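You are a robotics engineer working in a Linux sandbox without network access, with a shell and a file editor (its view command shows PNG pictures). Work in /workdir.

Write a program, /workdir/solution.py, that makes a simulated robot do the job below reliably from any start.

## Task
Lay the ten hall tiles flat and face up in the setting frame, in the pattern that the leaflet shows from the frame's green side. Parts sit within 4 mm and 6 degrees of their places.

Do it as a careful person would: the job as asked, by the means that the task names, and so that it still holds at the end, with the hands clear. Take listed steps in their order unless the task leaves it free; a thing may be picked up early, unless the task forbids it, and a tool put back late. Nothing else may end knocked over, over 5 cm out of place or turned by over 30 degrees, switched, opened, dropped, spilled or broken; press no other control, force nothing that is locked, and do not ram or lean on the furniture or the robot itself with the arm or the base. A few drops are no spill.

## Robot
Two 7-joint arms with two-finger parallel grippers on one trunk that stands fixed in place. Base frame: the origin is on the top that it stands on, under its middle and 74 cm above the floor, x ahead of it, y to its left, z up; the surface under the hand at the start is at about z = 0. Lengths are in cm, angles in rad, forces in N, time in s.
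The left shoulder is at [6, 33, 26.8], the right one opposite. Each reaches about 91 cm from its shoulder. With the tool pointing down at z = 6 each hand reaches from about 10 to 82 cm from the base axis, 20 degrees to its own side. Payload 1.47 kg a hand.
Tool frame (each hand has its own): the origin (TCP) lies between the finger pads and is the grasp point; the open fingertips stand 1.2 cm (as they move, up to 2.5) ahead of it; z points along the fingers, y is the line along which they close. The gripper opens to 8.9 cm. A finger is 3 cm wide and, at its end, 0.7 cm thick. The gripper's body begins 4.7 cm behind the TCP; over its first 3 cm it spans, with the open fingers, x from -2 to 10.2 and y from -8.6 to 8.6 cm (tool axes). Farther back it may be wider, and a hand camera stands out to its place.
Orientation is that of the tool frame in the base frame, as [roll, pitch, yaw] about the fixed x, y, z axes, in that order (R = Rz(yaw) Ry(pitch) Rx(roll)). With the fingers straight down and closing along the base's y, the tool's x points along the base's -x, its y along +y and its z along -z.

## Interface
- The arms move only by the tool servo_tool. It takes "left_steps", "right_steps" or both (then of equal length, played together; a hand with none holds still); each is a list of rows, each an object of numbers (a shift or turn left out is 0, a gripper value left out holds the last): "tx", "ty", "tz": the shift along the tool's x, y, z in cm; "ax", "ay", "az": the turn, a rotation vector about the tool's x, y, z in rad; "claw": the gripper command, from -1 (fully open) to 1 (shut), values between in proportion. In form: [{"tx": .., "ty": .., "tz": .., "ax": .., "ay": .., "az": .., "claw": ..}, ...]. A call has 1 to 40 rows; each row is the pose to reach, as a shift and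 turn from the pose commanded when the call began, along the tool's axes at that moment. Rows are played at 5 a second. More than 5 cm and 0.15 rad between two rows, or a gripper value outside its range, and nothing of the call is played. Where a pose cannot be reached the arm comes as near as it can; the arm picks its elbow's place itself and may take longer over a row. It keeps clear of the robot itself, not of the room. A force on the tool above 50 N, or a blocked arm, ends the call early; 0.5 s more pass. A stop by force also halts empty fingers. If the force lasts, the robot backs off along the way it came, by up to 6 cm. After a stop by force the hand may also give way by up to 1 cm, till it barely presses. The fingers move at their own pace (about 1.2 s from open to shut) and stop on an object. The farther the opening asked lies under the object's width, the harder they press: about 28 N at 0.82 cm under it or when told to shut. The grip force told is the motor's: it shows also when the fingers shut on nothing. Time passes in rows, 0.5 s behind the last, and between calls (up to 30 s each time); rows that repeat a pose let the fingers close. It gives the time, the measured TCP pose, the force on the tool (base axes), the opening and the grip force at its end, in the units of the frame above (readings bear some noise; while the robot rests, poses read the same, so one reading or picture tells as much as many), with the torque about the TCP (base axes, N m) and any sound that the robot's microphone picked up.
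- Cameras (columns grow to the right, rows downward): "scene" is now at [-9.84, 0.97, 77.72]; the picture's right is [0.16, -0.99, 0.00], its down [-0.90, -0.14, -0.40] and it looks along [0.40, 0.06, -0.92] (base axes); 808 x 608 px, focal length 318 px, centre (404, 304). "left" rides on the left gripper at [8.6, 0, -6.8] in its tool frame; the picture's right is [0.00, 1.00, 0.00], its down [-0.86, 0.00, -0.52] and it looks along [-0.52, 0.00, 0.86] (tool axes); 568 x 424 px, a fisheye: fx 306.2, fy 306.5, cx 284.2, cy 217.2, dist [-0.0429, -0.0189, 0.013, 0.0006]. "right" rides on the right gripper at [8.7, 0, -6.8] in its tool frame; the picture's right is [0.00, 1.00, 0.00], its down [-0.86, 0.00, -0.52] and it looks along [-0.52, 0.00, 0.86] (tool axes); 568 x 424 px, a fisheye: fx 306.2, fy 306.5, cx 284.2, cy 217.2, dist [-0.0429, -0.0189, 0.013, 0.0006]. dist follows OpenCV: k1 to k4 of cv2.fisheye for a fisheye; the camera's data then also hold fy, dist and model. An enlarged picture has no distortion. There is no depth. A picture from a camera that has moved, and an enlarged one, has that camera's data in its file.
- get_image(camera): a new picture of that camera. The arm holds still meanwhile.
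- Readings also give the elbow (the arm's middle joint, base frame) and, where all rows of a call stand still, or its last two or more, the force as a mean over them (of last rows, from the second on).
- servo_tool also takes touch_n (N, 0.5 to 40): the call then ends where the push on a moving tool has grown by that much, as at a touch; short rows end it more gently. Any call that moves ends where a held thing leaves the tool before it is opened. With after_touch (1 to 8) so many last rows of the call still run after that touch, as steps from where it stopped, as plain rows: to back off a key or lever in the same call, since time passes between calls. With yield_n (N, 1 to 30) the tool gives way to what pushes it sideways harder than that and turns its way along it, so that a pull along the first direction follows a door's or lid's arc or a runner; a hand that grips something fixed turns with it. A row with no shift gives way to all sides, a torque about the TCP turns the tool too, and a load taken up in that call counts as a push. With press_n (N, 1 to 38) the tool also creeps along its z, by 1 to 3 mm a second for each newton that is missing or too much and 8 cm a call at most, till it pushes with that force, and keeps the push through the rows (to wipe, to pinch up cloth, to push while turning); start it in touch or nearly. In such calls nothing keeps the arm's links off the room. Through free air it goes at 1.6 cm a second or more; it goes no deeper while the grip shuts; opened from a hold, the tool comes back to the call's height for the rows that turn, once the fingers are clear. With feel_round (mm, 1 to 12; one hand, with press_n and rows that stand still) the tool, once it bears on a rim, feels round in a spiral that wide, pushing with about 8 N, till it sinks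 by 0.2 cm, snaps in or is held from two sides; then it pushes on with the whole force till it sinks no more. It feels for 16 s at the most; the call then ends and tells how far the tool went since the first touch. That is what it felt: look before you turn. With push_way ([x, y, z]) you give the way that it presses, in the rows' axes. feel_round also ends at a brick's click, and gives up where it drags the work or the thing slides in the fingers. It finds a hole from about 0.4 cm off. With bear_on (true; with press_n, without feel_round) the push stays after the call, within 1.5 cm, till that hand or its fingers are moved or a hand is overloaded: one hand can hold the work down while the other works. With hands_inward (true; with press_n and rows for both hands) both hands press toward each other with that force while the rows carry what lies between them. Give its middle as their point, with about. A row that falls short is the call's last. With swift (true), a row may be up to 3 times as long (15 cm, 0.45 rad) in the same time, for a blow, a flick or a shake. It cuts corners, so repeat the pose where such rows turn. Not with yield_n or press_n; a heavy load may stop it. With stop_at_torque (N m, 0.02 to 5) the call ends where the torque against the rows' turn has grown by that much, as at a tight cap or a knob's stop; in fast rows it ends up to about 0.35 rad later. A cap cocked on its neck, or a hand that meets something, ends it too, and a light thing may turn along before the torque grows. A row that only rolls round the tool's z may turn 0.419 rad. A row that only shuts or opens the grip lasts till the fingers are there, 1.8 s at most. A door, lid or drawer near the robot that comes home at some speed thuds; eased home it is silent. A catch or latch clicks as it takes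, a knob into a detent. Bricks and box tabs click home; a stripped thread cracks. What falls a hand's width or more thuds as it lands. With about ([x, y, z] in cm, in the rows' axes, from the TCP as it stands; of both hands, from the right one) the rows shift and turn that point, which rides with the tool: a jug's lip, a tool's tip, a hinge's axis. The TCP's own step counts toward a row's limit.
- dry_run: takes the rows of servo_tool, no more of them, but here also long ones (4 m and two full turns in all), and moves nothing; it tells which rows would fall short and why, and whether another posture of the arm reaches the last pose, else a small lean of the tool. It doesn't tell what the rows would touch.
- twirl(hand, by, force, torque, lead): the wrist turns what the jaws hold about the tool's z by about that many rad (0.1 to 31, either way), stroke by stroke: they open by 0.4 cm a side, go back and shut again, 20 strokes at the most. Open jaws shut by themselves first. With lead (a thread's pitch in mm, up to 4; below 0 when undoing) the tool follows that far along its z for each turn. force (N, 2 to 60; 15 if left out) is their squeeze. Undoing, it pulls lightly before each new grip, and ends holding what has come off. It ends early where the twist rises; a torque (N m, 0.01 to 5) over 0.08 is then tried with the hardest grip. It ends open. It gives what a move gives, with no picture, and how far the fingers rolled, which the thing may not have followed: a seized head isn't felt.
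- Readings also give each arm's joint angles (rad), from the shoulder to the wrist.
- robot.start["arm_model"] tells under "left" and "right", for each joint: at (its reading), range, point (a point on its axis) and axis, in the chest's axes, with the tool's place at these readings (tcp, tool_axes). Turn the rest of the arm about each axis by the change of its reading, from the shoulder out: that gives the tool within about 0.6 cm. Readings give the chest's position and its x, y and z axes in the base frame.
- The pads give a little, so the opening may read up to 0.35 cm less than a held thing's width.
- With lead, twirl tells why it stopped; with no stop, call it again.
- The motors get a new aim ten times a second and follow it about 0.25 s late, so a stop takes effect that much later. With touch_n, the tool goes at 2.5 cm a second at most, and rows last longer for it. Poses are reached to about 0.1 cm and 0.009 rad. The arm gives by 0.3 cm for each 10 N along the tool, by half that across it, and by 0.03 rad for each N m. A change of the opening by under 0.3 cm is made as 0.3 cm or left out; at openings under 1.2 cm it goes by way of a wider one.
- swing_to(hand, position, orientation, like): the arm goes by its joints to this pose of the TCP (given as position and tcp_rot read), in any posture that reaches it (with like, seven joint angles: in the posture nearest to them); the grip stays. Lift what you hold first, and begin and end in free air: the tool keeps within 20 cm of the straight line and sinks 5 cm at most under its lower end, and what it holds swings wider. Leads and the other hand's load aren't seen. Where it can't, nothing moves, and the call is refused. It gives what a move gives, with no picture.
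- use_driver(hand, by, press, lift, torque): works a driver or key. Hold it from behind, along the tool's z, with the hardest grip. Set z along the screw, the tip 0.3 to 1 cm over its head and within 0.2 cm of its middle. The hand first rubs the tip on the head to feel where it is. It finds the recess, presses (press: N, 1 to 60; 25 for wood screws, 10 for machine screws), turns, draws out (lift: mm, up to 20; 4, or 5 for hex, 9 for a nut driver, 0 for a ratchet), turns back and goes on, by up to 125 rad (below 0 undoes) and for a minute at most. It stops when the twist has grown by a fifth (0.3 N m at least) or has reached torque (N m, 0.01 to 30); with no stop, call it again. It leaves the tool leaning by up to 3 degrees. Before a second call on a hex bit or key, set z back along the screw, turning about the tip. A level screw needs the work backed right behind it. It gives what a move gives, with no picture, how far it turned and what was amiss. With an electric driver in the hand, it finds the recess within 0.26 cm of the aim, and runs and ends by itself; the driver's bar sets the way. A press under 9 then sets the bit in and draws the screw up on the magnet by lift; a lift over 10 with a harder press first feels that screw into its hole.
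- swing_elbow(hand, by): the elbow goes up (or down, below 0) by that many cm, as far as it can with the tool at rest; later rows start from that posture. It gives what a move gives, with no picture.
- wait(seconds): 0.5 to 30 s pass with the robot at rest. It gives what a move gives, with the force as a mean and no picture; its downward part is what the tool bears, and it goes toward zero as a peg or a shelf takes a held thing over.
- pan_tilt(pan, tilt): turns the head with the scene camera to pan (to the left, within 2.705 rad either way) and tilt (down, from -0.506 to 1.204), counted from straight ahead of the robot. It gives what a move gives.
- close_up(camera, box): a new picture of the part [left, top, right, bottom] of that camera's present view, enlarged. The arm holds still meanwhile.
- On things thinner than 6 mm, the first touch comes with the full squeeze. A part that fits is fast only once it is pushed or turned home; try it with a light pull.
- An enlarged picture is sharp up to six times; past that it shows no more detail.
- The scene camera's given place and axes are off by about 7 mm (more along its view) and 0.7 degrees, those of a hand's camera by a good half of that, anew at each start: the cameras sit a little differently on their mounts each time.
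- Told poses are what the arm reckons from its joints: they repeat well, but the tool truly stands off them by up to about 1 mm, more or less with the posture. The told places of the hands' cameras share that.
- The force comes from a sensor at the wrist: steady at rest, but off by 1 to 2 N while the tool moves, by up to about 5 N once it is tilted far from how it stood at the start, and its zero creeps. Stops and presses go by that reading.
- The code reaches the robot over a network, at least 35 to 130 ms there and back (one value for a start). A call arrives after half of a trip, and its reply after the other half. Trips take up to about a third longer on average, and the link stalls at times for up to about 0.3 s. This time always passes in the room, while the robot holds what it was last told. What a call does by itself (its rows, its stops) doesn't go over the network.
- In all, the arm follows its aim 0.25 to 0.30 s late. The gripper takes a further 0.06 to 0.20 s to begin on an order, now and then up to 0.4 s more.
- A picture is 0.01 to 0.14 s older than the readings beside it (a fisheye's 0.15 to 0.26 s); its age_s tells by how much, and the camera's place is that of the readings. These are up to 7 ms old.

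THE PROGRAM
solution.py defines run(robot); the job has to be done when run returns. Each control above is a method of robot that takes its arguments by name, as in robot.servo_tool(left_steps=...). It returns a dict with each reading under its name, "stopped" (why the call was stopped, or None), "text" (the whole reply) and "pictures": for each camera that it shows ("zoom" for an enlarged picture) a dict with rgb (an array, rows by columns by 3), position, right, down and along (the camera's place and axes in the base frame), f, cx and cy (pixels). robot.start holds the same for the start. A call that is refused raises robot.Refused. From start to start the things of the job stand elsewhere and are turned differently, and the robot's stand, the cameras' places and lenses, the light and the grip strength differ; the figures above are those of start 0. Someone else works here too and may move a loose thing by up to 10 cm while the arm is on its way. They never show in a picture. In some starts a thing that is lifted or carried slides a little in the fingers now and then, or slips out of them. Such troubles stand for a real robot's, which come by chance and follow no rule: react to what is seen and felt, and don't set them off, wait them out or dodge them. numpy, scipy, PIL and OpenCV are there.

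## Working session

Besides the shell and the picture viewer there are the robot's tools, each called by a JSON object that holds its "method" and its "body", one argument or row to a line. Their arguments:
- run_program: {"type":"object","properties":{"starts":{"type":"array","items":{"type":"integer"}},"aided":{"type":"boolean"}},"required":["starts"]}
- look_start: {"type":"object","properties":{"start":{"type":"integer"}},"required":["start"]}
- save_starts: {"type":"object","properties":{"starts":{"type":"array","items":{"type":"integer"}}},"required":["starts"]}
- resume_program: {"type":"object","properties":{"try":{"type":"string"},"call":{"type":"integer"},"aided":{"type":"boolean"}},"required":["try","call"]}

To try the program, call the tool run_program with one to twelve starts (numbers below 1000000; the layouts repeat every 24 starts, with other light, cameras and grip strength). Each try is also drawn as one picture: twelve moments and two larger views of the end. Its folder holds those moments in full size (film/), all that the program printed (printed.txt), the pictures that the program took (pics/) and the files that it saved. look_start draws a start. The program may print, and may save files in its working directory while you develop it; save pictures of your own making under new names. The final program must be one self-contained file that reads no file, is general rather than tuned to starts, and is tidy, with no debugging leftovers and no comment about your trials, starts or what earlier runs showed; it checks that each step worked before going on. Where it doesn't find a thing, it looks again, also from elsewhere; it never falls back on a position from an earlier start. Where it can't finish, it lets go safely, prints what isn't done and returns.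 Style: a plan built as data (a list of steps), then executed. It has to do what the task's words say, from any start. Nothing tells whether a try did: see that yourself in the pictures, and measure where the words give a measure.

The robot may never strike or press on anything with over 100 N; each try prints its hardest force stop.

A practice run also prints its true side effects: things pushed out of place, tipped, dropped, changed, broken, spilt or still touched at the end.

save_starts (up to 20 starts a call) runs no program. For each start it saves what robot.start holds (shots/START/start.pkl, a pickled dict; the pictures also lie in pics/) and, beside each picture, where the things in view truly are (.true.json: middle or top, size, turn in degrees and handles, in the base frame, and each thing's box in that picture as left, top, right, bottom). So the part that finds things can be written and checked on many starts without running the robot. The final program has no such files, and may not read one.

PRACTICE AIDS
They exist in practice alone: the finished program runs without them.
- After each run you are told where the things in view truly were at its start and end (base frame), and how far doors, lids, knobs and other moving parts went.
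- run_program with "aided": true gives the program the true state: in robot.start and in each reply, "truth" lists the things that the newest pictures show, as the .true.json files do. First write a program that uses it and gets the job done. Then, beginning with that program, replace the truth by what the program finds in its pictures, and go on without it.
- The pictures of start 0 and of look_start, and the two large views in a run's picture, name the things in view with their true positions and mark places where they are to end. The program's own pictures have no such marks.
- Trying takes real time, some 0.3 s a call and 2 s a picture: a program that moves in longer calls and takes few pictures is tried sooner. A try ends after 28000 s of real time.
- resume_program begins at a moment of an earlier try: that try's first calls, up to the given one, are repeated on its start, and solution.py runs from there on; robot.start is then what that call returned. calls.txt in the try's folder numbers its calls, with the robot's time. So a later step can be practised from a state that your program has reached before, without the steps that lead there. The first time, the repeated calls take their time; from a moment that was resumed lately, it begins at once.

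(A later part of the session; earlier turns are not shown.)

```bash
cd /workdir/dev; cat parts/1_base.py parts/2_vision.py
```

```text
"""Lays the ten hall tiles in the setting frame, in the pattern that the leaflet shows.

Lengths are in cm and angles in rad. A pose is a 4 x 4 matrix; a spot is (x, y, yaw) on the table.
"""
import itertools
from collections import namedtuple
from dataclasses import dataclass

import cv2
import numpy as np
from scipy.spatial.transform import Rotation

# ---------------------------------------------------------------------------- the things
# A tile's origin is the middle of its face; a mitred tile has its short side towards +y.
THICK, GLAZED_SIDE = 1.6, 1.25
MITRED = np.array([(-4.9, -1.25), (4.9, -1.25), (4.9, -1.12), (2.53, 1.25), (-2.53, 1.25), (-4.9, -1.12)])
SQUARE = np.array([(-2.5, -2.5), (2.5, -2.5), (2.5, 2.5), (-2.5, 2.5)])
OUTLINE = {"black": MITRED, "cream": MITRED, "red": SQUARE, "blue": SQUARE}
WIDTH = {kind: np.ptp(outline[:, 1]) for kind, outline in OUTLINE.items()}

# The frame's origin is on the table under its middle; its green side is towards -y.
BOARD, RAILS, BAY = (14.5, 9.5), (12.4, 7.0), 5.2
BED_Z, RAIL_Z = 1.85, 2.6
LAID_Z = BED_Z + THICK
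BAYS = {"left": -5.4, "right": 5.4}
PLACES = {"left": (-3.85, 0, -np.pi / 2), "far": (0, 3.85, np.pi), "middle": (0, 0, 0),
          "right": (3.85, 0, np.pi / 2), "near": (0, -3.85, 0)}
SLOTS = {(bay, place): np.array([x + middle, y, yaw])
         for bay, middle in BAYS.items() for place, (x, y, yaw) in PLACES.items()}

# The leaflet faces its -y and leans back; its last panel shows the finished frame from above.
SHEET_WIDTH, SHEET_LENGTH, SHEET_LEAN, SHEET_FOOT = 42.0, 30.0, 0.5, 9.65
PANEL_MIDDLE, PANEL_SCALE = (13.4, 4.5), 0.364
TUB_RADIUS, TUB_HEIGHT = 4.8, 7.5


class Stuck(Exception):
    """The job cannot go on."""


class Setback(Exception):
    """A step did not work out and has to be tried anew."""


@dataclass(eq=False)
class Tile:
    kind: str
    pose: np.ndarray
    score: float = 1.0
    blur: float = 0.0  # size of a pixel at the tile, in the picture that it was found in


# ---------------------------------------------------------------------------- geometry
def wrap(angle):
    return (angle + np.pi) % (2 * np.pi) - np.pi


def heading(angle):
    return np.stack([np.cos(angle), np.sin(angle)], -1)


def shift(x=0.0, y=0.0, z=0.0, turn=(0.0, 0.0, 0.0)):
    pose = np.eye(4)
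    pose[:3, :3] = Rotation.from_rotvec(turn).as_matrix()
    pose[:3, 3] = x, y, z
    return pose


def pose_at(spot, z=0.0):
    return shift(spot[0], spot[1], z, (0, 0, spot[2]))


def spot_of(pose):
    return np.array([pose[0, 3], pose[1, 3], np.arctan2(pose[1, 0], pose[0, 0])])


def carry(pose, points):
    return points @ pose[:3, :3].T + pose[:3, 3]


def spread(spots, points):
    """The points (m, 2 or 3) of a thing at each of its spots (n, 3), as an (n, m, ...) array."""
    spots = np.atleast_2d(spots)
    cos, sin = np.cos(spots[:, 2:3]), np.sin(spots[:, 2:3])
    out = np.broadcast_to(points, (len(spots),) + points.shape[-2:]).astype(float)
    out[..., 0] = spots[:, 0:1] + cos * points[..., 0] - sin * points[..., 1]
    out[..., 1] = spots[:, 1:2] + sin * points[..., 0] + cos * points[..., 1]
    return out


def raised(points, z):
    return np.concatenate([points, np.broadcast_to(z, points.shape[:-1])[..., None]], -1)


def lattice(*axes):
    return np.stack(np.meshgrid(*axes, indexing="ij"), -1).reshape(-1, len(axes))


def box(half_x, half_y, x=0.0, y=0.0):
    return np.array([(-1, -1), (1, -1), (1, 1), (-1, 1)]) * (half_x, half_y) + (x, y)


def normals_of(outline):
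    sides = np.roll(outline, -1, 0) - outline
    return sides[:, ::-1] * (1, -1) / np.linalg.norm(sides, axis=1, keepdims=True)


def rim(outline, spacing, skip):
    """Points along an outline, leaving out `skip` at each corner, and the outward normal at each."""
    points, normals = [], []
    for a, b, normal in zip(outline, np.roll(outline, -1, 0), normals_of(outline)):
        length = np.linalg.norm(b - a)
        if length > 2 * skip:
            along = np.linspace(skip, length - skip, max(2, round(length / spacing)))
            points += list(a + np.outer(along / length, b - a))
            normals += [normal] * len(along)
    return np.array(points), np.array(normals)


def gap(outline, other, offsets=((0.0, 0.0),)):
    """Distance between two convex outlines (below 0 where they overlap), for each offset of the first."""
    axes = np.vstack([normals_of(other), -normals_of(outline)])
    apart = (outline @ axes.T).min(0) - (other @ axes.T).max(0)
    return (apart + np.asarray(offsets) @ axes.T).max(1)


def tip_ahead(opening):
    """How far the fingertips stand ahead of the tool's origin."""
    return np.interp(opening, (0, 2.4, 3.1, 4.4, 5.8, 7.4, 8.9), (2.44, 2.53, 2.49, 2.38, 2.17, 1.8, 1.24))


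def search(score, start, steps, counts, rounds=3):
    """Coarse-to-fine grid search; `score` rates an array of parameter rows."""
    best, steps = np.array(start, float), np.array(steps, float)
    for _ in range(rounds):
        grid = best + lattice(*[np.arange(-n, n + 1) for n in counts]) * steps
        marks = np.concatenate([score(part) for part in np.array_split(grid, len(grid) // 4000 + 1)])
        best, steps, counts = grid[marks.argmax()], steps / 2.5, [min(n, 3) for n in counts]
    return best, marks.max()


# ---------------------------------------------------------------------------- pictures
def ramp(value, low, high):
    return np.clip((value - low) / (high - low), 0, 1)


class View:
    """A picture, its camera, and how well each pixel matches each colour of the job."""

    def __init__(self, picture, tint=None, mount=np.zeros(6)):
        self.rgb = np.asarray(picture["rgb"], np.float32)
        left, _, right = np.linalg.svd(np.array([picture["right"], picture["down"], picture["along"]], float).T)
        self.told = shift(*picture["position"])
        self.told[:3, :3] = left @ right
        self.focal = np.array([picture["f"], picture.get("fy", picture["f"])])
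        self.centre = np.array([picture["cx"], picture["cy"]])
        self.fisheye = np.array(picture["dist"]) if picture.get("model") == "fisheye" else None
        self.remount(mount)
        self.seen = np.ones(self.rgb.shape[:2], np.float32)
        if self.fisheye is not None:
            rows, columns = np.indices(self.seen.shape)
            self.seen[np.hypot(columns - self.centre[0], rows - self.centre[1]) > 295] = 0
        self.sort_colours(tint)

    def remount(self, mount):
        self.camera = self.told @ shift(*mount[:3], turn=mount[3:])
        self.eye = self.camera[:3, 3]

    def hide_gripper(self, tool, opening):
        for side in (1, -1):
            inner = side * opening / 2
            for half_x, thick, back, front in ((1.5, 0.8, -1.5, 0), (1.7, 1.9, -5, -1.3), (2, 5, -9, -4.5)):
                corners = lattice((-half_x, half_x), (inner, inner + side * thick), (back, front))
                self.hide(carry(tool, corners + (0, 0, tip_ahead(opening))))
        self.seen[int(self.centre[1] + 0.55 * self.focal[1]):] = 0

    def sort_colours(self, tint):
        """Colours are judged against the table's wood, which cancels exposure and colour cast."""
        red, green, blue = cv2.split(np.log(cv2.GaussianBlur(self.rgb, (0, 0), 0.7) + 4))
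        tone = cv2.merge([green, red - green, green - blue])
        if tint is None:
            table = self.sample(tone, raised(lattice(np.arange(5, 55.0), np.arange(-45, 45.0)), 0))
            table = table[table[:, 0] > 3.8]
            tint = np.median(table[table[:, 1:].sum(1) > np.percentile(table[:, 1:].sum(1), 70) - 0.12, 1:], 0)
        self.tint = tint
        warm, yellow = tone[..., 1] - np.float32(tint[0]), tone[..., 2] - np.float32(tint[1])
        woodiness = np.hypot(warm, yellow)
        light = green - np.float32(np.percentile(green[woodiness <= max(0.06, woodiness.min())], 60))
        pale = -warm - yellow
        self.colour = {
            "wood": ramp(-woodiness, -0.17, -0.1) * ramp(light, -0.9, -0.6),
            "black": ramp(-light, 0.5, 0.85) * ramp(pale, 0.0, 0.2) * ramp(-pale, -0.85, -0.65),
            "cream": ramp(light, 0.1, 0.33) * ramp(pale, 0.04, 0.14) * ramp(-pale, -0.4, -0.29),
            "red": ramp(warm - yellow, 0.15, 0.4),
            "blue": ramp(pale, 0.5, 0.75) * ramp(-yellow, 0.3, 0.45),
            "green": ramp(yellow - warm, 0.25, 0.55),
            "paper": ramp(light, -0.1, 0.25) * ramp(pale, 0.15, 0.28),
            "board": ramp(-light, 0.3, 0.65) * ramp(-pale, -0.1, 0.1),
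        }

    def pixels(self, points):
        x, y, z = np.moveaxis((points - self.eye) @ self.camera[:3, :3], -1, 0)
        if self.fisheye is None:
            scale = 1 / np.maximum(z, 1e-3)
        else:
            radius = np.hypot(x, y) + 1e-9
            angle = np.minimum(np.arctan2(radius, z), 1.5)
            scale = angle * np.polyval([*self.fisheye[::-1], 1], angle * angle) / radius
        return np.stack([x * scale, y * scale], -1) * self.focal + self.centre

    @staticmethod
    def lookup(image, pixels):
        flat = np.clip(pixels.reshape(-1, 2), -9, 9999).astype(np.float32)
        padded = np.resize(flat, (len(flat) // 1024 + 1, 1024, 2))
        values = cv2.remap(image, padded, None, cv2.INTER_LINEAR).reshape((-1,) + image.shape[2:])
        return values[:len(flat)].reshape(pixels.shape[:-1] + image.shape[2:])

    def sample(self, image, points):
        return self.lookup(image, self.pixels(points))

    def match(self, colour, points):
        pixels = self.pixels(points)
        return self.lookup(self.colour[colour], pixels) * self.lookup(self.seen, pixels)

    def hide(self, points, margin=3):
        """Leaves out the part of the picture that a convex thing covers."""
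        hull = cv2.convexHull(np.clip(self.pixels(points), -3000, 3000).astype(np.int32))
        cv2.fillConvexPoly(self.seen, hull, 0)
        cv2.polylines(self.seen, [hull], True, 0, 2 * margin)

    def pixel_size(self, point):
        ray = point - self.eye
        return ray @ ray / abs(ray[2]) / self.focal[0]

    def from_above(self, colour, z, cell):
        """The ground points of a grid at height z, and the colour's match at each."""
        xs, ys = np.arange(-30, 90, cell), np.arange(-110, 110, cell)
        points = lattice(xs, ys).reshape(len(xs), len(ys), 2)
        return points, self.match(colour, raised(points, z))


def peaks(points, strength, least, apart):
    """The strongest points, no two of them nearer than `apart`."""
    chosen = strength > least
    points, found = points[chosen][np.argsort(-strength[chosen])], []
    while len(points) and len(found) < 40:
        found.append(points[0])
        points = points[np.linalg.norm(points - points[0], axis=1) > apart]
    return found


# ---------------------------------------------------------------------------- finding things
def on_sheet(points):
    """Points of the leaflet's sheet (to the right of its middle, up from its foot) in the leaflet's axes."""
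    right, up = points[..., 0], points[..., 1]
    return np.stack([right, up * np.sin(SHEET_LEAN) - SHEET_FOOT, up * np.cos(SHEET_LEAN)], -1)


def leaflet_corners(spot):
    sheet = on_sheet(box(SHEET_WIDTH / 2, SHEET_LENGTH / 2, 0, SHEET_LENGTH / 2))
    return spread(spot, np.vstack([sheet, raised(box(SHEET_WIDTH / 2, SHEET_FOOT), 0)]))[0]


def find_leaflet(view):
    edge, normals = rim(box(SHEET_WIDTH / 2, SHEET_LENGTH / 2, 0, SHEET_LENGTH / 2), 4, 2)

    def rater(inset, outset):
        inside, outside = on_sheet(edge - inset * normals), on_sheet(edge + outset * normals)
        return lambda spots: (view.match("paper", spread(spots, inside))
                              - view.match("paper", spread(spots, outside))).mean(1)

    spot, _ = search(rater(1.5, 2.0), (60, 0, -np.pi / 2), (2, 2, 0.08), (14, 32, 16), 2)
    spot, score = search(rater(0.5, 0.6), spot, (0.5, 0.5, 0.02), (5, 5, 5))
    return spot if score > 0.3 else None


def read_pattern(view, leaflet):
    """The kind of tile for each slot, from the leaflet's view from above; None where that is unclear."""
    def colours(spots, points):
        return view.sample(view.rgb, carry(pose_at(leaflet), on_sheet(spread(spots, PANEL_SCALE * points)))) + 4

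    edge, normals = rim(box(*BOARD), 1.5, 1)

    def rate(spots):
        return np.log(colours(spots, edge + 0.6 * normals) / colours(spots, edge - 0.6 * normals)).mean((1, 2))

    panel, contrast = search(rate, (*PANEL_MIDDLE, 0), (0.2, 0.2, 0.03), (10, 10, 1))
    label = lattice(np.linspace(-5.5, 5.5, 12), (-8.2,))
    panel = max((panel, panel + (0, 0, np.pi)), key=lambda at: (colours(at, label) @ (-1, 1, 0)).mean())
    patch = {"middle": rim(box(1.9, 1.9), 0.5, 0.1)[0], "side": lattice(np.linspace(-2, 2, 9), (-0.4, 0, 0.4))}
    tones = {slot: np.log(np.median(colours(panel, spread(spot, patch.get(slot[1], patch["side"]))[0])[0], 0))
             for slot, spot in SLOTS.items()}
    sides = sorted((slot for slot in SLOTS if slot[1] != "middle"), key=lambda slot: tones[slot].mean())
    middles = sorted((slot for slot in SLOTS if slot[1] == "middle"), key=lambda slot: tones[slot] @ (1, 0, -1))
    apart = min((tones[sides[4]] - tones[sides[3]]).mean(), (tones[middles[1]] - tones[middles[0]]) @ (1, 0, -1))
    if contrast < 0.5 or apart < 0.4:
        return None
    return dict(zip(sides + middles, ["black"] * 4 + ["cream"] * 4 + ["blue", "red"]))


def wood_at(views, points):
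    return np.max([view.match("wood", points) for view in views], 0)


def find_table(views, leaflet):
    """The table's far, left and right edges, each as (outward normal, offset)."""
    def falls(normal, offsets, band):
        points = offsets[:, None, None] * normal + band[:, None] * normal[::-1] * (-1, 1)
        inside, outside = (raised(points + step * normal, 0) for step in (-1.5, 1.5))
        seen = np.max([view.sample(view.seen, inside) * view.sample(view.seen, outside) for view in views], 0)
        return (seen * (wood_at(views, inside) - wood_at(views, outside))).sum(1) / (seen.sum(1) + 8)

    edges = []
    for angle in leaflet[2] + np.pi / 2 + np.linspace(-0.35, 0.35, 41):
        far = heading(angle)
        offsets = leaflet[:2] @ far + np.arange(3.0, 40)
        fall = falls(far, offsets, leaflet[:2] @ heading(angle + np.pi / 2) + np.arange(-70.0, 70))
        edges.append((fall.max(), far, offsets[fall.argmax()]))
    _, far, depth = max(edges, key=lambda edge: edge[0])
    table = [(far, depth)]
    for side in (1, -1):
        normal = side * far[::-1] * (-1, 1)
        offsets = leaflet[:2] @ normal + np.arange(SHEET_WIDTH / 2, 130)
        fall = falls(normal, offsets, -side * (depth - np.arange(2.0, 55)))
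        first = np.argmax(fall > 0.6 * fall.max())
        table.append((normal, offsets[first + fall[first:first + 5].argmax()]))
    return table


def find_tub(view, table):
    points, red = view.from_above("red", TUB_HEIGHT, 0.5)
    lid = cv2.GaussianBlur(red * within(table, points, 2), (0, 0), 4)
    found = peaks(points, lid, 0.68, 10)
    return found[0] if found else None


def within(table, points, margin):
    return np.all([points @ normal < offset + margin for normal, offset in table], 0)


def frame_rater(view):
    """Rates spots of the frame by its green label and by the dark board round its rails."""
    board_edge, board_normals = rim(box(*BOARD), 2.5, 1)
    rail_edge, rail_normals = rim(box(*RAILS), 2.5, 1)
    marks = [("green", raised(lattice(np.linspace(-5.6, 5.6, 12), (-8.8, -7.9)), BED_Z), 0.5),
             ("green", raised(lattice((-6.8, 6.8), (-8.3,)), BED_Z), -0.1),
             ("board", raised(board_edge - 0.7 * board_normals, BED_Z), 0.4),
             ("board", raised(rail_edge + 0.3 * rail_normals, RAIL_Z), 0.2),
             ("board", raised(rail_edge - 0.3 * rail_normals, RAIL_Z), -0.4)]
    return lambda spots: sum(weight * view.match(colour, spread(spots, at)).mean(1) for colour, at, weight in marks)


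def find_frame(view):
    """The frame's spot, wherever it is in the picture, and the score of the match."""
    def from_label(rows):
        return np.column_stack([rows[:, :2] + 8.3 * heading(rows[:, 2] + np.pi / 2), rows[:, 2]])

    rate = frame_rater(view)
    points, green = view.from_above("green", BED_Z, 0.5)
    best = None, 0.0
    for seed in peaks(points, cv2.GaussianBlur(green, (0, 0), 1.5), 0.25, 7)[:6]:
        label, _ = search(lambda rows: rate(from_label(rows)), (*seed, 0), (0.9, 0.9, 0.14), (6, 6, 22), 1)
        found = search(rate, from_label(label[None])[0], (0.4, 0.4, 0.04), (3, 3, 4))
        best = max(best, found, key=lambda pair: pair[1])
    return best


def tile_rater(view, kind, z):
    """Rates spots by how well a tile with its face at height z fills the kind's colour, and no more."""
    edge, normals = rim(OUTLINE[kind], 1.0, 0.6)
    inside = raised(np.vstack([edge - 0.15 * normals, edge - 0.45 * normals]), z)
    outside = np.vstack([edge + 0.2 * normals, edge + 0.6 * normals])

    def rate(spots):
        ring = spread(spots, outside)
        facing = (spread(spots * (0, 0, 1), np.vstack([normals] * 2)) * (view.eye[:2] - ring)).sum(-1) > 0
        ring = raised(ring, np.where(facing, z - 0.8 * THICK, z))
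        return view.match(kind, spread(spots, inside)).mean(1) - view.match(kind, ring).mean(1)

    return rate


def fit_flat_tile(view, kind, seed, z=THICK):
    """The best match near a ground point for a tile that lies flat, face up."""
    rate = tile_rater(view, kind, z)
    rough, _ = search(rate, (*seed, 0), (0.7, 0.7, np.pi / 12), (4, 4, 12 if OUTLINE[kind] is MITRED else 3), 2)
    spot, score = max((search(rate, rough + (0, 0, flip), (0.3, 0.3, 0.06), (2, 2, 2)) for flip in (0, np.pi)),
                      key=lambda pair: pair[1])
    pose = pose_at(spot, z)
    if OUTLINE[kind] is SQUARE:
        flower = carry(pose, raised(lattice(*[np.linspace(-0.8, 0.8, 5)] * 2), 0))
        score *= ramp(1 - view.match(kind, flower).mean(), 0.1, 0.25)
    return Tile(kind, pose, score, view.pixel_size(pose[:3, 3]))


def find_tiles(view, allowed):
    """Tiles that lie on the table at the ground points which `allowed` passes, the best match first."""
    points, wood = view.from_above("wood", THICK, 0.4)
    likely = allowed(points) & (cv2.blur(wood, (35, 35)) > 0.2)
    found = []
    for kind, outline in OUTLINE.items():
        colour = view.from_above(kind, THICK, 0.4)[1]
        edge, normals = rim(outline, 1.0, 0.1)
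        for seed in peaks(points, cv2.GaussianBlur(colour, (0, 0), 2.5) * likely, 0.3, 4.0):
            if view.pixel_size(np.array([*seed, THICK])) < 0.8:
                tile = fit_flat_tile(view, kind, seed)
                around = carry(tile.pose, raised(edge + 2.2 * normals, -THICK))
                tile.score *= ramp(view.match("wood", around).mean(), 0.05, 0.35)
                found.append(tile)
    tiles = []
    for tile in sorted(found, key=lambda tile: -tile.score):
        if tile.score > 0.5 and not any(overlap(tile, other) for other in tiles):
            tiles.append(tile)
    return tiles


def footprint(tile):
    return carry(tile.pose, raised(OUTLINE[tile.kind], 0))[:, :2]


def overlap(tile, other):
    return gap(footprint(tile), footprint(other))[0] < -0.8


# ---------------------------------------------------------------------------- measuring by edges
Match = namedtuple("Match", "pixels normals good")


def snap(view, signal, points, normals, reach):
    """For each point of an edge, the pixel within reach where the signal falls most steeply outwards."""
    pixels = view.pixels(points)
    along = view.pixels(points + 0.05 * np.cross(normals, (0, 0, 1))) - pixels
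    along /= np.linalg.norm(along, axis=1, keepdims=True) + 1e-12
    across = along[:, ::-1] * (-1, 1)
    across *= np.sign(((view.pixels(points + 0.05 * normals) - pixels) * across).sum(1, keepdims=True))
    steps = np.arange(-reach - 2, reach + 2.01, 0.25)
    line = pixels[:, None] + steps[:, None] * across[:, None]
    profile = np.mean([view.lookup(signal, line + side * along[:, None]) for side in range(-2, 3)], 0)
    fall = -4 * np.gradient(cv2.GaussianBlur(profile, (0, 1), 2.5), axis=1)
    rows, top = np.arange(len(points)), fall[:, 8:-8].argmax(1) + 8
    before, peak, after = fall[rows, top - 1], fall[rows, top], fall[rows, top + 1]
    offset = steps[top] + 0.125 * (before - after) / np.minimum(before - 2 * peak + after, -1e-6)
    good = (peak > 4) & (peak >= np.maximum(before, after)) & (view.lookup(view.seen, line).min(1) > 0.99)
    return Match(pixels + offset[:, None] * across, across, good)


def misfit(view, points, match):
    return ((view.pixels(points) - match.pixels) * match.normals).sum(1)[match.good]


def adjust(residuals, values, prior, leeway, scale):
    """Robust least squares: pixel residuals far beyond `scale` count little; `leeway` is the prior's spread."""
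    values, stiffness = np.array(values, float), 1 / np.square(leeway)
    for _ in range(5):
        now = residuals(values)
        slopes = np.column_stack([(residuals(values + 1e-4 * axis) - now) / 1e-4 for axis in np.eye(len(values))])
        weighted = 4 * slopes.T / (1 + (now / scale) ** 2)
        values -= np.linalg.solve(weighted @ slopes + np.diag(stiffness), weighted @ now + stiffness * (values - prior))
    return values


def frame_edges():
    """Points on the outer edges of the rails and on the label's, their normals, and which are the label's."""
    rails, rail_normals = rim(box(*RAILS), 0.35, 0.5)
    label, label_normals = rim(box(6.0, 0.9, 0, -8.2), 0.35, 0.4)
    shown = (label_normals[:, 1] < 0.5) & (label[:, 1] < -7.9)
    points = np.vstack([raised(rails, RAIL_Z), raised(label[shown], BED_Z)])
    return points, raised(np.vstack([rail_normals, label_normals[shown]]), 0), np.arange(len(points)) >= len(rails)


FRAME_POINTS, FRAME_NORMALS, ON_LABEL = frame_edges()
MOUNT_LEEWAY = np.array([0.6, 0.6, 0.6, 0.01, 0.01, 0.01])


def match_frame(view, spot, reach):
    points, normals = spread(spot, FRAME_POINTS)[0], spread(spot * (0, 0, 1), FRAME_NORMALS)[0]
    wood = snap(view, view.rgb[..., 0], points, normals, reach)
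    label = snap(view, view.rgb[..., 1] - view.rgb[..., 0], points, normals, reach)
    steep = view.eye[2] - RAIL_Z > 0.5 * np.linalg.norm(points[:, :2] - view.eye[:2], axis=1)
    return Match(np.where(ON_LABEL[:, None], label.pixels, wood.pixels), wood.normals,
                 np.where(ON_LABEL, label.good, wood.good) & steep)


def frame_support(view, spot, match):
    """How many edge points bear out the frame's spot, in the direction that has fewer."""
    close = np.abs(misfit(view, spread(spot, FRAME_POINTS)[0], match)) < 0.8
    return np.abs(FRAME_NORMALS[match.good][close, :2]).sum(0).min()


def fit_frame(view, spot):
    """The frame's spot near a rough one, or None where its edges are not there."""
    for reach in (9, 4, 2):
        match = match_frame(view, spot, reach)
        spot = adjust(lambda at: misfit(view, spread(at, FRAME_POINTS)[0], match), spot, spot, (1, 1, 0.1), reach / 4)
    return spot if frame_support(view, spot, match) >= 15 else None


def fit_mount(views, spot, frame_leeway):
    """How a camera sits on its mount, from its views of the frame: (mount, frame's spot, share that fits)."""
    leeway = np.r_[MOUNT_LEEWAY, frame_leeway]

    def residuals(values, pairs):
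        for view, _ in pairs:
            view.remount(values[:6])
        return np.concatenate([misfit(view, spread(values[6:], FRAME_POINTS)[0], match) for view, match in pairs])

    pairs = []
    for view in views:
        view.remount(np.zeros(6))
        rough, _ = search(frame_rater(view), spot, (0.5, 0.5, 0.03), (6, 6, 3))
        values = prior = np.r_[np.zeros(6), rough]
        for reach in np.array([0.5, 0.25, 0.1]) / view.pixel_size(np.array([*spot[:2], RAIL_Z])):
            pair = view, match_frame(view, values[6:], np.ceil(reach) + 1)
            values = adjust(lambda at: residuals(at, [pair]), values, prior, np.r_[MOUNT_LEEWAY, 1, 1, 0.1], reach / 3)
        pairs.append(pair)
    values = prior = np.r_[np.zeros(6), spot]
    for scale in (20, 3, 0.6):
        values = adjust(lambda at: residuals(at, pairs), values, prior, leeway, scale)
    share = min((np.abs(residuals(values, [pair])) < 1).sum() / (pair[1].good.sum() + 10) for pair in pairs)
    return values[:6], values[6:], share


def tile_signal(view, kind):
    """An image that is higher on a tile of this kind than round it."""
    red, green, blue = cv2.split(view.rgb)
    return {"black": -40 * np.log(red + 10), "cream": green, "red": red - green, "blue": blue - red}[kind]


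def petal_edges():
    """Points round the petals of the printed flower, and normals that point into the petals."""
    points, normals = [], []
    for k in range(8):
        middle, tip = (1.2, 2.1) if k % 2 else (0.9, 1.5)
        petal = spread(np.array([0, 0, k * np.pi / 4]), np.array([(0.3, 0), (middle, -0.35), (tip, 0), (middle, 0.35)]))
        edge, outward = rim(petal[0], 0.2, 0.2)
        points.append(raised(edge, 0.04))
        normals.append(raised(-outward, 0))
    return np.vstack(points), np.vstack(normals)


def glaze_edges(view, kind, pose):
    """Where the camera sees a tile's colour end (tile axes): points, and normals that point off the colour."""
    edge, normals = rim(OUTLINE[kind], 0.2, 0.3)
    facing = ((carry(np.linalg.inv(pose), view.eye)[:2] - edge) * normals).sum(1) > 0
    points, normals = raised(edge, np.where(facing, -GLAZED_SIDE, 0)), raised(normals, 0)
    if OUTLINE[kind] is MITRED:
        return points, normals
    petals, petal_normals = petal_edges()
    return np.vstack([points[~facing], petals]), np.vstack([normals[~facing], petal_normals])


def fit_held_tile(view, kind, tool, held):
    """The pose in the tool's axes of a tile near `held`, and the share of its edges that bear it out."""
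    def slid(values):
        return shift(*held[:3, 3] + values[:3], turn=(0, *values[3:])) @ shift(*-held[:3, 3]) @ held

    signal = tile_signal(view, kind)
    points, normals = glaze_edges(view, kind, tool @ held)
    shown = view.sample(view.seen, carry(tool @ held, points)) > 0.99
    points, normals = points[shown], normals[shown]

    def rate(rows):
        turns = Rotation.from_rotvec(rows[:, 2:] * (0, 1, 0)).as_matrix() @ held[:3, :3]
        middles = held[:3, 3] + rows[:, :2] @ np.array([(1, 0, 0), (0, 0, 1)])
        inner, outer = (view.sample(signal, carry(tool, (points + step * normals) @ turns.swapaxes(1, 2)
                                                  + middles[:, None])) for step in (-0.1, 0.1))
        return np.tanh((inner - outer) / 25).mean(1) - 0.05 * np.abs(rows) @ (1, 2, 4)

    (x, z, pitch), _ = search(rate, (0, 0, 0), (0.12, 0.12, 0.05), (12, 5, 6), 2)
    values = prior = np.array([x, 0, z, pitch, 0])
    for reach in (4, 2):
        pose = tool @ slid(values)
        match = snap(view, signal, carry(pose, points), normals @ pose[:3, :3].T, reach)
        values = adjust(lambda at: misfit(view, carry(tool @ slid(at), points), match),
                        values, prior, (0.3, 0.12, 0.15, 0.03, 0.012), reach / 3)
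    return slid(values), (np.abs(misfit(view, carry(tool @ slid(values), points), match)) < 1).sum() / len(points)
```

```bash
cd /workdir/dev; cat parts/3_motion.py harness.py show.py lib.py build.sh
```

```text
# ---------------------------------------------------------------------------- the robot and the room
FULL_OPENING = 8.88
SHOULDER_Z, UPPER_ARM, FOREARM = 26.8, 29.8, 35.1
WRIST_BEHIND, WRIST_ASIDE = 24.7, 7.6
WRIST_RANGE, ROLL_LIMIT = (12.0, 64.7), 3.2
BASE_RADIUS, POST_RADIUS = 6.3, 6.0
ROW_SHIFT, ROW_TURN = 3.5, 0.13
DOWN = shift(turn=(np.pi, 0, 0))

# The hand as balls (x, y, z, radius) in the tool's axes: fingers, knuckles, body, wrist, camera.
HAND = np.array([(0, 2.5, 0.5, 1.8), (0, -2.5, 0.5, 1.8), (0, 3.8, -3, 2.2), (0, -3.8, -3, 2.2),
                 (0, 5, -6.5, 2.6), (0, -5, -6.5, 2.6), (0, 2.5, -10, 3.8), (0, -2.5, -10, 3.8),
                 (0, 0, -15, 4.6), (0, 0, -20, 4.6), (0, 0, -25, 5), (8.8, 0, -8, 3), (6, 0, -12, 2.8)])
POST = np.array([(0, 0, z, POST_RADIUS) for z in range(0, 30, 4)]
                + [(-2 - 0.18 * (z - 28), 0, z, 3.5) for z in range(30, 84, 4)])


def ball_gaps(balls, others):
    apart = np.linalg.norm(balls[..., None, :3] - others[:, :3], axis=-1) - balls[..., None, 3] - others[:, 3]
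    return apart.min((-1, -2))


class Room:
    """What the arms have to keep clear of by themselves: the leaflet, the tub and the walls."""

    def __init__(self):
        self.leaflet = self.tub = None
        self.table = []

    def clearance(self, balls):
        """The least distance of each set of balls (n, m, 4) from the room."""
        points, apart = balls[..., :3], [np.full(balls.shape[:-1], 99.0)]
        if self.leaflet is not None:
            x, y, z = np.moveaxis(carry(np.linalg.inv(pose_at(self.leaflet)), points), -1, 0)
            front = z * np.sin(SHEET_LEAN) - (y + SHEET_FOOT) * np.cos(SHEET_LEAN)
            across = np.max([front, y - SHEET_FOOT, z - SHEET_LENGTH * np.cos(SHEET_LEAN) - 0.5], 0)
            apart.append(np.hypot(np.maximum(across, 0), np.maximum(np.abs(x) - SHEET_WIDTH / 2, 0)))
        if self.tub is not None:
            aside = np.linalg.norm(points[..., :2] - self.tub, axis=-1) - TUB_RADIUS - 1
            apart.append(np.hypot(np.maximum(aside, 0), np.maximum(points[..., 2] - TUB_HEIGHT, 0)))
        for (normal, offset), beyond in zip(self.table, (0, 12, 12)):
            apart.append(offset + beyond - points[..., :2] @ normal)
        return (np.min(apart, 0) - balls[..., 3]).min(-1)


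class Arm:
    """One arm. A posture is (bearing, radius, height, roll, lean x, lean y) of the tool about the arm's base."""

    def __init__(self, robot, readings, name, room):
        self.robot, self.readings, self.name, self.room = robot, readings, name, room
        self.side = 1 if name == "left" else -1
        self.base = np.add(readings["arm_model"][name]["point"][0][:2], readings["chest position"][:2])
        self.parked = np.array([-0.4 * self.side, 22, 56, 0, 0, 0])
        self.other = None
        self.aim = self.tool
        self.mount, self.tint, self.calibrated = np.zeros(6), None, False
        self.load = self.held = None

    @property
    def tool(self):
        pose = shift(*self.readings[self.name + "_position"])
        pose[:3, :3] = Rotation.from_euler("xyz", self.readings[self.name + "_tcp_rot"]).as_matrix()
        return pose

    @property
    def opening(self):
        return self.readings[self.name + "_width"]

    @property
    def force(self):
        return np.array(self.readings[self.name + "_contact_force"])

    @property
    def posture(self):
        return self.posture_of(self.aim, self.side * self.readings[self.name + "_joint angles"][6])

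    def posture_of(self, pose, roll_near=0.0):
        up = -pose[:3, 2]
        lean = up[:2] / np.sinc(np.arccos(np.clip(up[2], -1, 1)) / np.pi)
        yaw = spot_of(shift(turn=(lean[1], -lean[0], 0)) @ pose)[2]
        out = pose[:2, 3] - self.base
        bearing = np.arctan2(out[1], out[0])
        return np.array([bearing, np.hypot(*out), pose[2, 3], roll_near + wrap(yaw - bearing - roll_near), *lean])

    def poses_of(self, postures):
        bearing, radius, height, roll, lean_x, lean_y = np.atleast_2d(postures).T
        poses = np.tile(np.eye(4), (len(roll), 1, 1))
        turn = (Rotation.from_rotvec(np.column_stack([-lean_y, lean_x, 0 * roll]))
                * Rotation.from_rotvec(np.outer(bearing + roll, (0, 0, 1))))
        poses[:, :3, :3] = turn.as_matrix() @ DOWN[:3, :3]
        poses[:, :3, 3] = raised(self.base + radius[:, None] * heading(bearing), height)
        return poses

    def body(self, poses):
        """For each tool pose, the balls of the hand, those of the links, and the wrist's reach from the shoulder."""
        hand = np.tile(HAND, (len(poses), 1, 1))
        hand[..., :3] = HAND[:, :3] @ poses[:, :3, :3].swapaxes(1, 2) + poses[:, None, :3, 3]
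        shoulder, along = np.array([*self.base, SHOULDER_Z]), poses[:, :3, 2]
        flange = poses[:, :3, 3] - WRIST_BEHIND * along
        outward = (flange - shoulder) * (1, 1, 0)
        outward /= np.linalg.norm(outward, axis=1, keepdims=True) + 1e-9
        aside = outward - along * (outward * along).sum(1, keepdims=True)
        wrist = flange - WRIST_ASIDE * aside / np.linalg.norm(aside, axis=1, keepdims=True)
        far, high = ((wrist - shoulder) * outward).sum(1), wrist[:, 2] - SHOULDER_Z
        reach = np.linalg.norm(wrist - shoulder, axis=1) * np.sign(far)
        bend = (UPPER_ARM ** 2 + reach ** 2 - FOREARM ** 2) / (2 * UPPER_ARM * np.abs(reach) + 1e-9)
        rise = (np.arctan2(high, far) + np.arccos(np.clip(bend, -1, 1)))[:, None]
        elbow = shoulder + UPPER_ARM * (outward * np.cos(rise) + np.sin(rise) * (0, 0, 1))
        links = [raised(wrist + share * (elbow - wrist), 5.5 + 4 * share) for share in np.linspace(0, 1, 6)]
        links += [raised(shoulder + share * (elbow - shoulder), 8.0) for share in (0.35, 0.7)]
        return hand, np.stack(links, 1), reach

    def column(self):
        return np.array([(*self.base, z, BASE_RADIUS) for z in range(0, 20, 4)] + [(*self.base, SHOULDER_Z, 9.0)])

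    def margins(self, poses, other_posture=None):
        """For each tool pose, the room left to the things round the robot, and to its own body and reach."""
        hand, links, reach = self.body(poses)
        other = self.other.body(self.other.poses_of(self.other.parked if other_posture is None else other_posture))
        whole = np.concatenate([hand, links], 1)
        fixed = np.vstack([POST, self.other.column(), other[0][0], other[1][0] - (0, 0, 0, 3)])
        own = np.min([ball_gaps(hand, np.vstack([fixed, self.column()])), ball_gaps(links[:, :3], fixed) + 1,
                      8 * (reach - WRIST_RANGE[0]), 8 * (WRIST_RANGE[1] - reach)], 0)
        return self.room.clearance(whole), own

    def suits(self, poses):
        """Whether the arm is likely to reach each pose, and safely."""
        room, own = self.margins(np.asarray(poses))
        return (room > 1.0) & (own > 0.0)

    # ------------------------------------------------------------------------ paths
    @staticmethod
    def rows_between(start, end):
        change = end - start
        length = np.linalg.norm([change[0] * max(start[1], end[1]), change[1], change[2]])
        turn = np.hypot(change[0] + change[3], np.hypot(change[4], change[5]))
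        return max(length / ROW_SHIFT, turn / ROW_TURN)

    def sweep(self, corners):
        """The tool poses of the rows that lead through these postures."""
        legs = [np.linspace(a, b, int(self.rows_between(a, b)) + 2)[1:] for a, b in zip(corners, corners[1:])]
        return self.poses_of(np.vstack(legs))

    def line(self, end, step=2.0, start=None):
        """The tool poses of the rows that lead straight to a pose."""
        start = self.aim if start is None else start
        change = np.linalg.inv(start) @ end
        turn = Rotation.from_matrix(change[:3, :3]).as_rotvec()
        count = int(max(np.linalg.norm(change[:3, 3]) / step, np.linalg.norm(turn) / ROW_TURN)) + 1
        return [start @ shift(*share * change[:3, 3], turn=share * turn) for share in np.arange(1, count + 1) / count]

    def detours(self, start, goal):
        """Lists of postures from start to goal, the shortest first."""
        low, random = min(start[2], goal[2]), np.random.default_rng(0)
        ways = [[start, goal]]
        for radius, height in itertools.product((23, 30, 38, 48), (0, 16, 24, 38)):
            out, back = start.copy(), goal.copy()
            out[1:3] = back[1:3] = radius, max(height, low)
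            ways += [[start, *vias, goal] for vias in ([(out + back) / 2], [out], [back], [out, back])]
        for count in (1, 2) * 120:
            vias = [start + share * (goal - start) for share in np.sort(random.uniform(0, 1, count))]
            for via in vias:
                via += random.normal(0, (0.25, 8, 8, 0.7, 0, 0))
                via[1:4] = np.clip(via[1:4], (21, low, -3), (70, 56, 3))
                via[4:] *= random.uniform(0.3, 1)
            ways.append([start, *vias, goal])
        return sorted(ways, key=lambda way: sum(self.rows_between(a, b) + 0.3 * abs(a[2] - b[2]) + 1
                                                for a, b in zip(way, way[1:])))

    def route(self, pose, then=()):
        """Rows to a pose that keep clear of everything, with the poses `then` in reach afterwards; or None."""
        start, goal = self.posture, self.posture_of(pose)
        goals = [goal + (0, 0, 0, turn, 0, 0) for turn in (0, -2 * np.pi, 2 * np.pi) if abs(goal[3] + turn) < ROLL_LIMIT]
        other = self.other.posture
        room_at_ends, own_at_ends = np.min(self.margins(np.array([self.aim, pose]), other), 1)
        for goal in sorted(goals, key=lambda goal: abs(goal[3] - start[3]) + 3 * abs(goal[3])):
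            for wanted in (3.0, 0.5):
                asked = 0
                for way in self.detours(start, goal):
                    poses = self.sweep(way)
                    room, own = self.margins(poses, other)
                    if room.min() > min(wanted + 1, room_at_ends - 0.3) and own.min() > min(wanted, own_at_ends - 0.3):
                        if self.in_reach([*poses[::-max(2, len(poses) // 28 + 1)][::-1], *then]):
                            return poses
                        asked += 1
                        if asked == 2:
                            break
        return None

    # ------------------------------------------------------------------------ moves
    def rows(self, poses, opening=None):
        rows = []
        for change in np.linalg.inv(self.aim) @ np.asarray(poses):
            values = np.r_[change[:3, 3], Rotation.from_matrix(change[:3, :3]).as_rotvec()].tolist()
            rows.append(dict(zip(("tx", "ty", "tz", "ax", "ay", "az"), values)))
            if opening is not None:
                rows[-1]["claw"] = float(np.clip(1 - 2 * opening / FULL_OPENING, -1, 1))
        return {self.name + "_steps": rows}

    def in_reach(self, poses):
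        try:
            return self.robot.dry_run(**self.rows(poses))["text"].startswith("every row is in reach")
        except self.robot.Refused:
            return False

    def follow(self, poses, opening=None, touch=None):
        """Plays the rows; tells whether the tool got to their end."""
        for first in range(0, len(poses), 40):
            part = poses[first:first + 40]
            guard = {} if touch is None else {"touch_n": touch}
            self.readings.update(self.robot.servo_tool(**self.rows(part, opening), **guard))
            off = np.linalg.inv(part[-1]) @ self.tool
            if (self.readings["stopped"] or np.linalg.norm(off[:3, 3]) > 0.6
                    or Rotation.from_matrix(off[:3, :3]).magnitude() > 0.05):
                self.aim = self.tool
                return False
            self.aim = part[-1]
        return True

    def move(self, pose, opening=None, step=2.0):
        if not self.follow(self.line(pose, step), opening):
            raise Setback(f"the {self.name} arm fell short of its aim")

    def feel(self, pose, touch=4.0, step=0.4):
        """Goes gently to a pose; tells whether it got there without touching anything."""
        return self.follow(self.line(pose, step), touch=touch)

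    def grip(self, opening):
        self.follow([self.aim] * 2, opening)

    def look(self):
        picture = self.robot.get_image(camera=self.name)["pictures"][self.name]
        view = View(picture, self.tint, self.mount)
        view.hide_gripper(self.tool, self.opening)
        self.tint = view.tint
        return view




# ============================================================ DEV HARNESS (not part of the final file)
import pickle, traceback, time
_run = run
LOG = []
class _Spy:
    def __init__(s, robot): s._r = robot; s.start = robot.start; s.Refused = robot.Refused; s.last = dict(robot.start); s.n = 0; s.dry = 0; s.truth = robot.start.get('truth')
    def __getattr__(s, name):
        f = getattr(s._r, name)
        def call(**k):
            r = f(**k); s.n += 1
            if name == 'dry_run':
                s.dry += 1
                if not r['text'].startswith('every row'): LOG.append(dict(t='dry', n=s.n, text=r['text'][:400], ctx=tuple(CTX)))
            elif r.get('pictures'):
                for c, p in r['pictures'].items():
                    q = dict(p); q['rgb'] = cv2.imencode('.png', p['rgb'])[1]
                    j = JOB[0]; a = {x.name: x for x in j.arms}.get(c)
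                    LOG.append(dict(t='pic', n=s.n, cam=c, pic=q, ctx=tuple(CTX), truth=r.get('truth'), frame=j.frame, laid=dict(j.laid), leaflet=j.room.leaflet,
                                    tool=a and a.tool, opening=a and a.opening, mount=a.mount if a else j.scene_mount, tint=a.tint if a else j.scene_tint,
                                    held=a and a.held, load=a and a.load and a.load.kind))
            else:
                s.last.update(r)
                LOG.append(dict(t='move', n=s.n, ctx=tuple(CTX), touch=k.get('touch_n'), rows=len(k.get('left_steps') or k.get('right_steps') or []), arm='left' if 'left_steps' in k else 'right',
                                r={a: b for a, b in r.items() if a not in ('pictures', 'text', 'arm_model', 'truth')}, text=r['text'].split('clock')[0][:300]))
            return r
        return call
CTX = []; JOB = []
def _short(x):
    if isinstance(x, Arm): return x.name[0]
    if isinstance(x, Hold): return '%s/%d/%.1f' % (x.arm.name[0], round(np.degrees(x.turn)), x.pitch)
    if isinstance(x, Tile): return '%s(%.0f,%.0f)' % (x.kind, *x.pose[:2, 3])
    if isinstance(x, np.ndarray): return str(x.round(1).tolist()) if x.size < 4 else 'T'
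    if isinstance(x, tuple): return '-'.join(map(str, x))
    return type(x).__name__ if not isinstance(x, (str, int, float)) else str(x)
def _trace(cls, name):
    f = getattr(cls, name)
    def g(self, *a, **k):
        if cls is Job and not JOB: JOB.append(self)
        CTX.append(name + ' ' + ' '.join(map(_short, a)))
        LOG.append(dict(t='step', n=self.robot.n, ctx=tuple(CTX)))
        try: return f(self, *a, **k)
        except (Setback, Stuck) as e:
            if not hasattr(e, 'seen'): e.seen = 1; LOG.append(dict(t='err', n=self.robot.n, ctx=tuple(CTX), text=str(e)))
            raise
        finally: CTX.pop()
    setattr(cls, name, g)
for _n in vars(Job).copy():
    if _n in 'leave_start survey read_leaflet hunt calibrate try_reach take put_down drag set_in check_laid recover park inspect find_fallen mend nudge lift_out flip topple'.split(): _trace(Job, _n)
_print = print
def print(*a): LOG.append(dict(t='say', n=JOB[0].robot.n, ctx=tuple(CTX), text=' '.join(map(str, a))))
def run(robot):
    spy = _Spy(robot); t0 = time.process_time()
    try: _run(spy)
    except Exception: _print(traceback.format_exc()[-900:])
    j = JOB[0]
    LOG.append(dict(t='end', n=spy.n, ctx=(), frame=j.frame, laid=j.laid, pattern=j.pattern))
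    pickle.dump(LOG, open('log.pkl', 'wb'))
    _print('laid', len(j.laid), 'dry', spy.dry, 'cpu %.0f' % (time.process_time() - t0), 'setbacks', sum(l['t'] == 'err' for l in LOG), [l['text'] for l in LOG if l['t'] == 'say' and l['text'].startswith(('Stopped', 'Not'))])
import pickle,sys,glob,numpy as np
def load(tag):
    a,b=tag.split('/'); return pickle.load(open(f'/workdir/runs/{int(a):03d}_start{b}/log.pkl','rb'))
if __name__=='__main__':
    L=load(sys.argv[1]); lo,hi=(map(int,sys.argv[2].split('-')) if len(sys.argv)>2 else (0,1e9)); moves=len(sys.argv)>3
    for l in L:
        if not lo<=l['n']<=hi: continue
        if l['t']=='step' and (moves or not l['ctx'][-1].startswith(('park','try_reach','check_laid','recover'))): print(l['n'],l['ctx'][-1])
        if l['t'] in('err','dry') or l['t']=='say' and not l['text'].startswith('Trying'): print(l['n'],'  ',l['t'],l['text'][:170].replace('\n',' '))
        if l['t']=='move' and (moves or l['r']['stopped'] and not l['ctx'][-1].startswith('check_laid')):
            r=l['r'];a=l['arm']; print(l['n'],'   mv',a[0],l['rows'],r[a+'_position'],'F',r[a+'_contact_force'],'w',r[a+'_width'],(r['stopped'] or '')[:110])
        if l['t']=='pic' and moves: print(l['n'],'   pic',l['cam'])
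import glob
for f in sorted(glob.glob('/workdir/dev/parts/[0-9]_*.py')): exec(compile(open(f).read(),f,'exec'),globals())
#!/bin/sh
cd /workdir/dev; cat parts/[0-9]_*.py > ../solution.py
[ "$1" = final ] || cat harness.py >> ../solution.py
python3 -m py_compile ../solution.py && wc -l ../solution.py; rm -rf ../__pycache__
```

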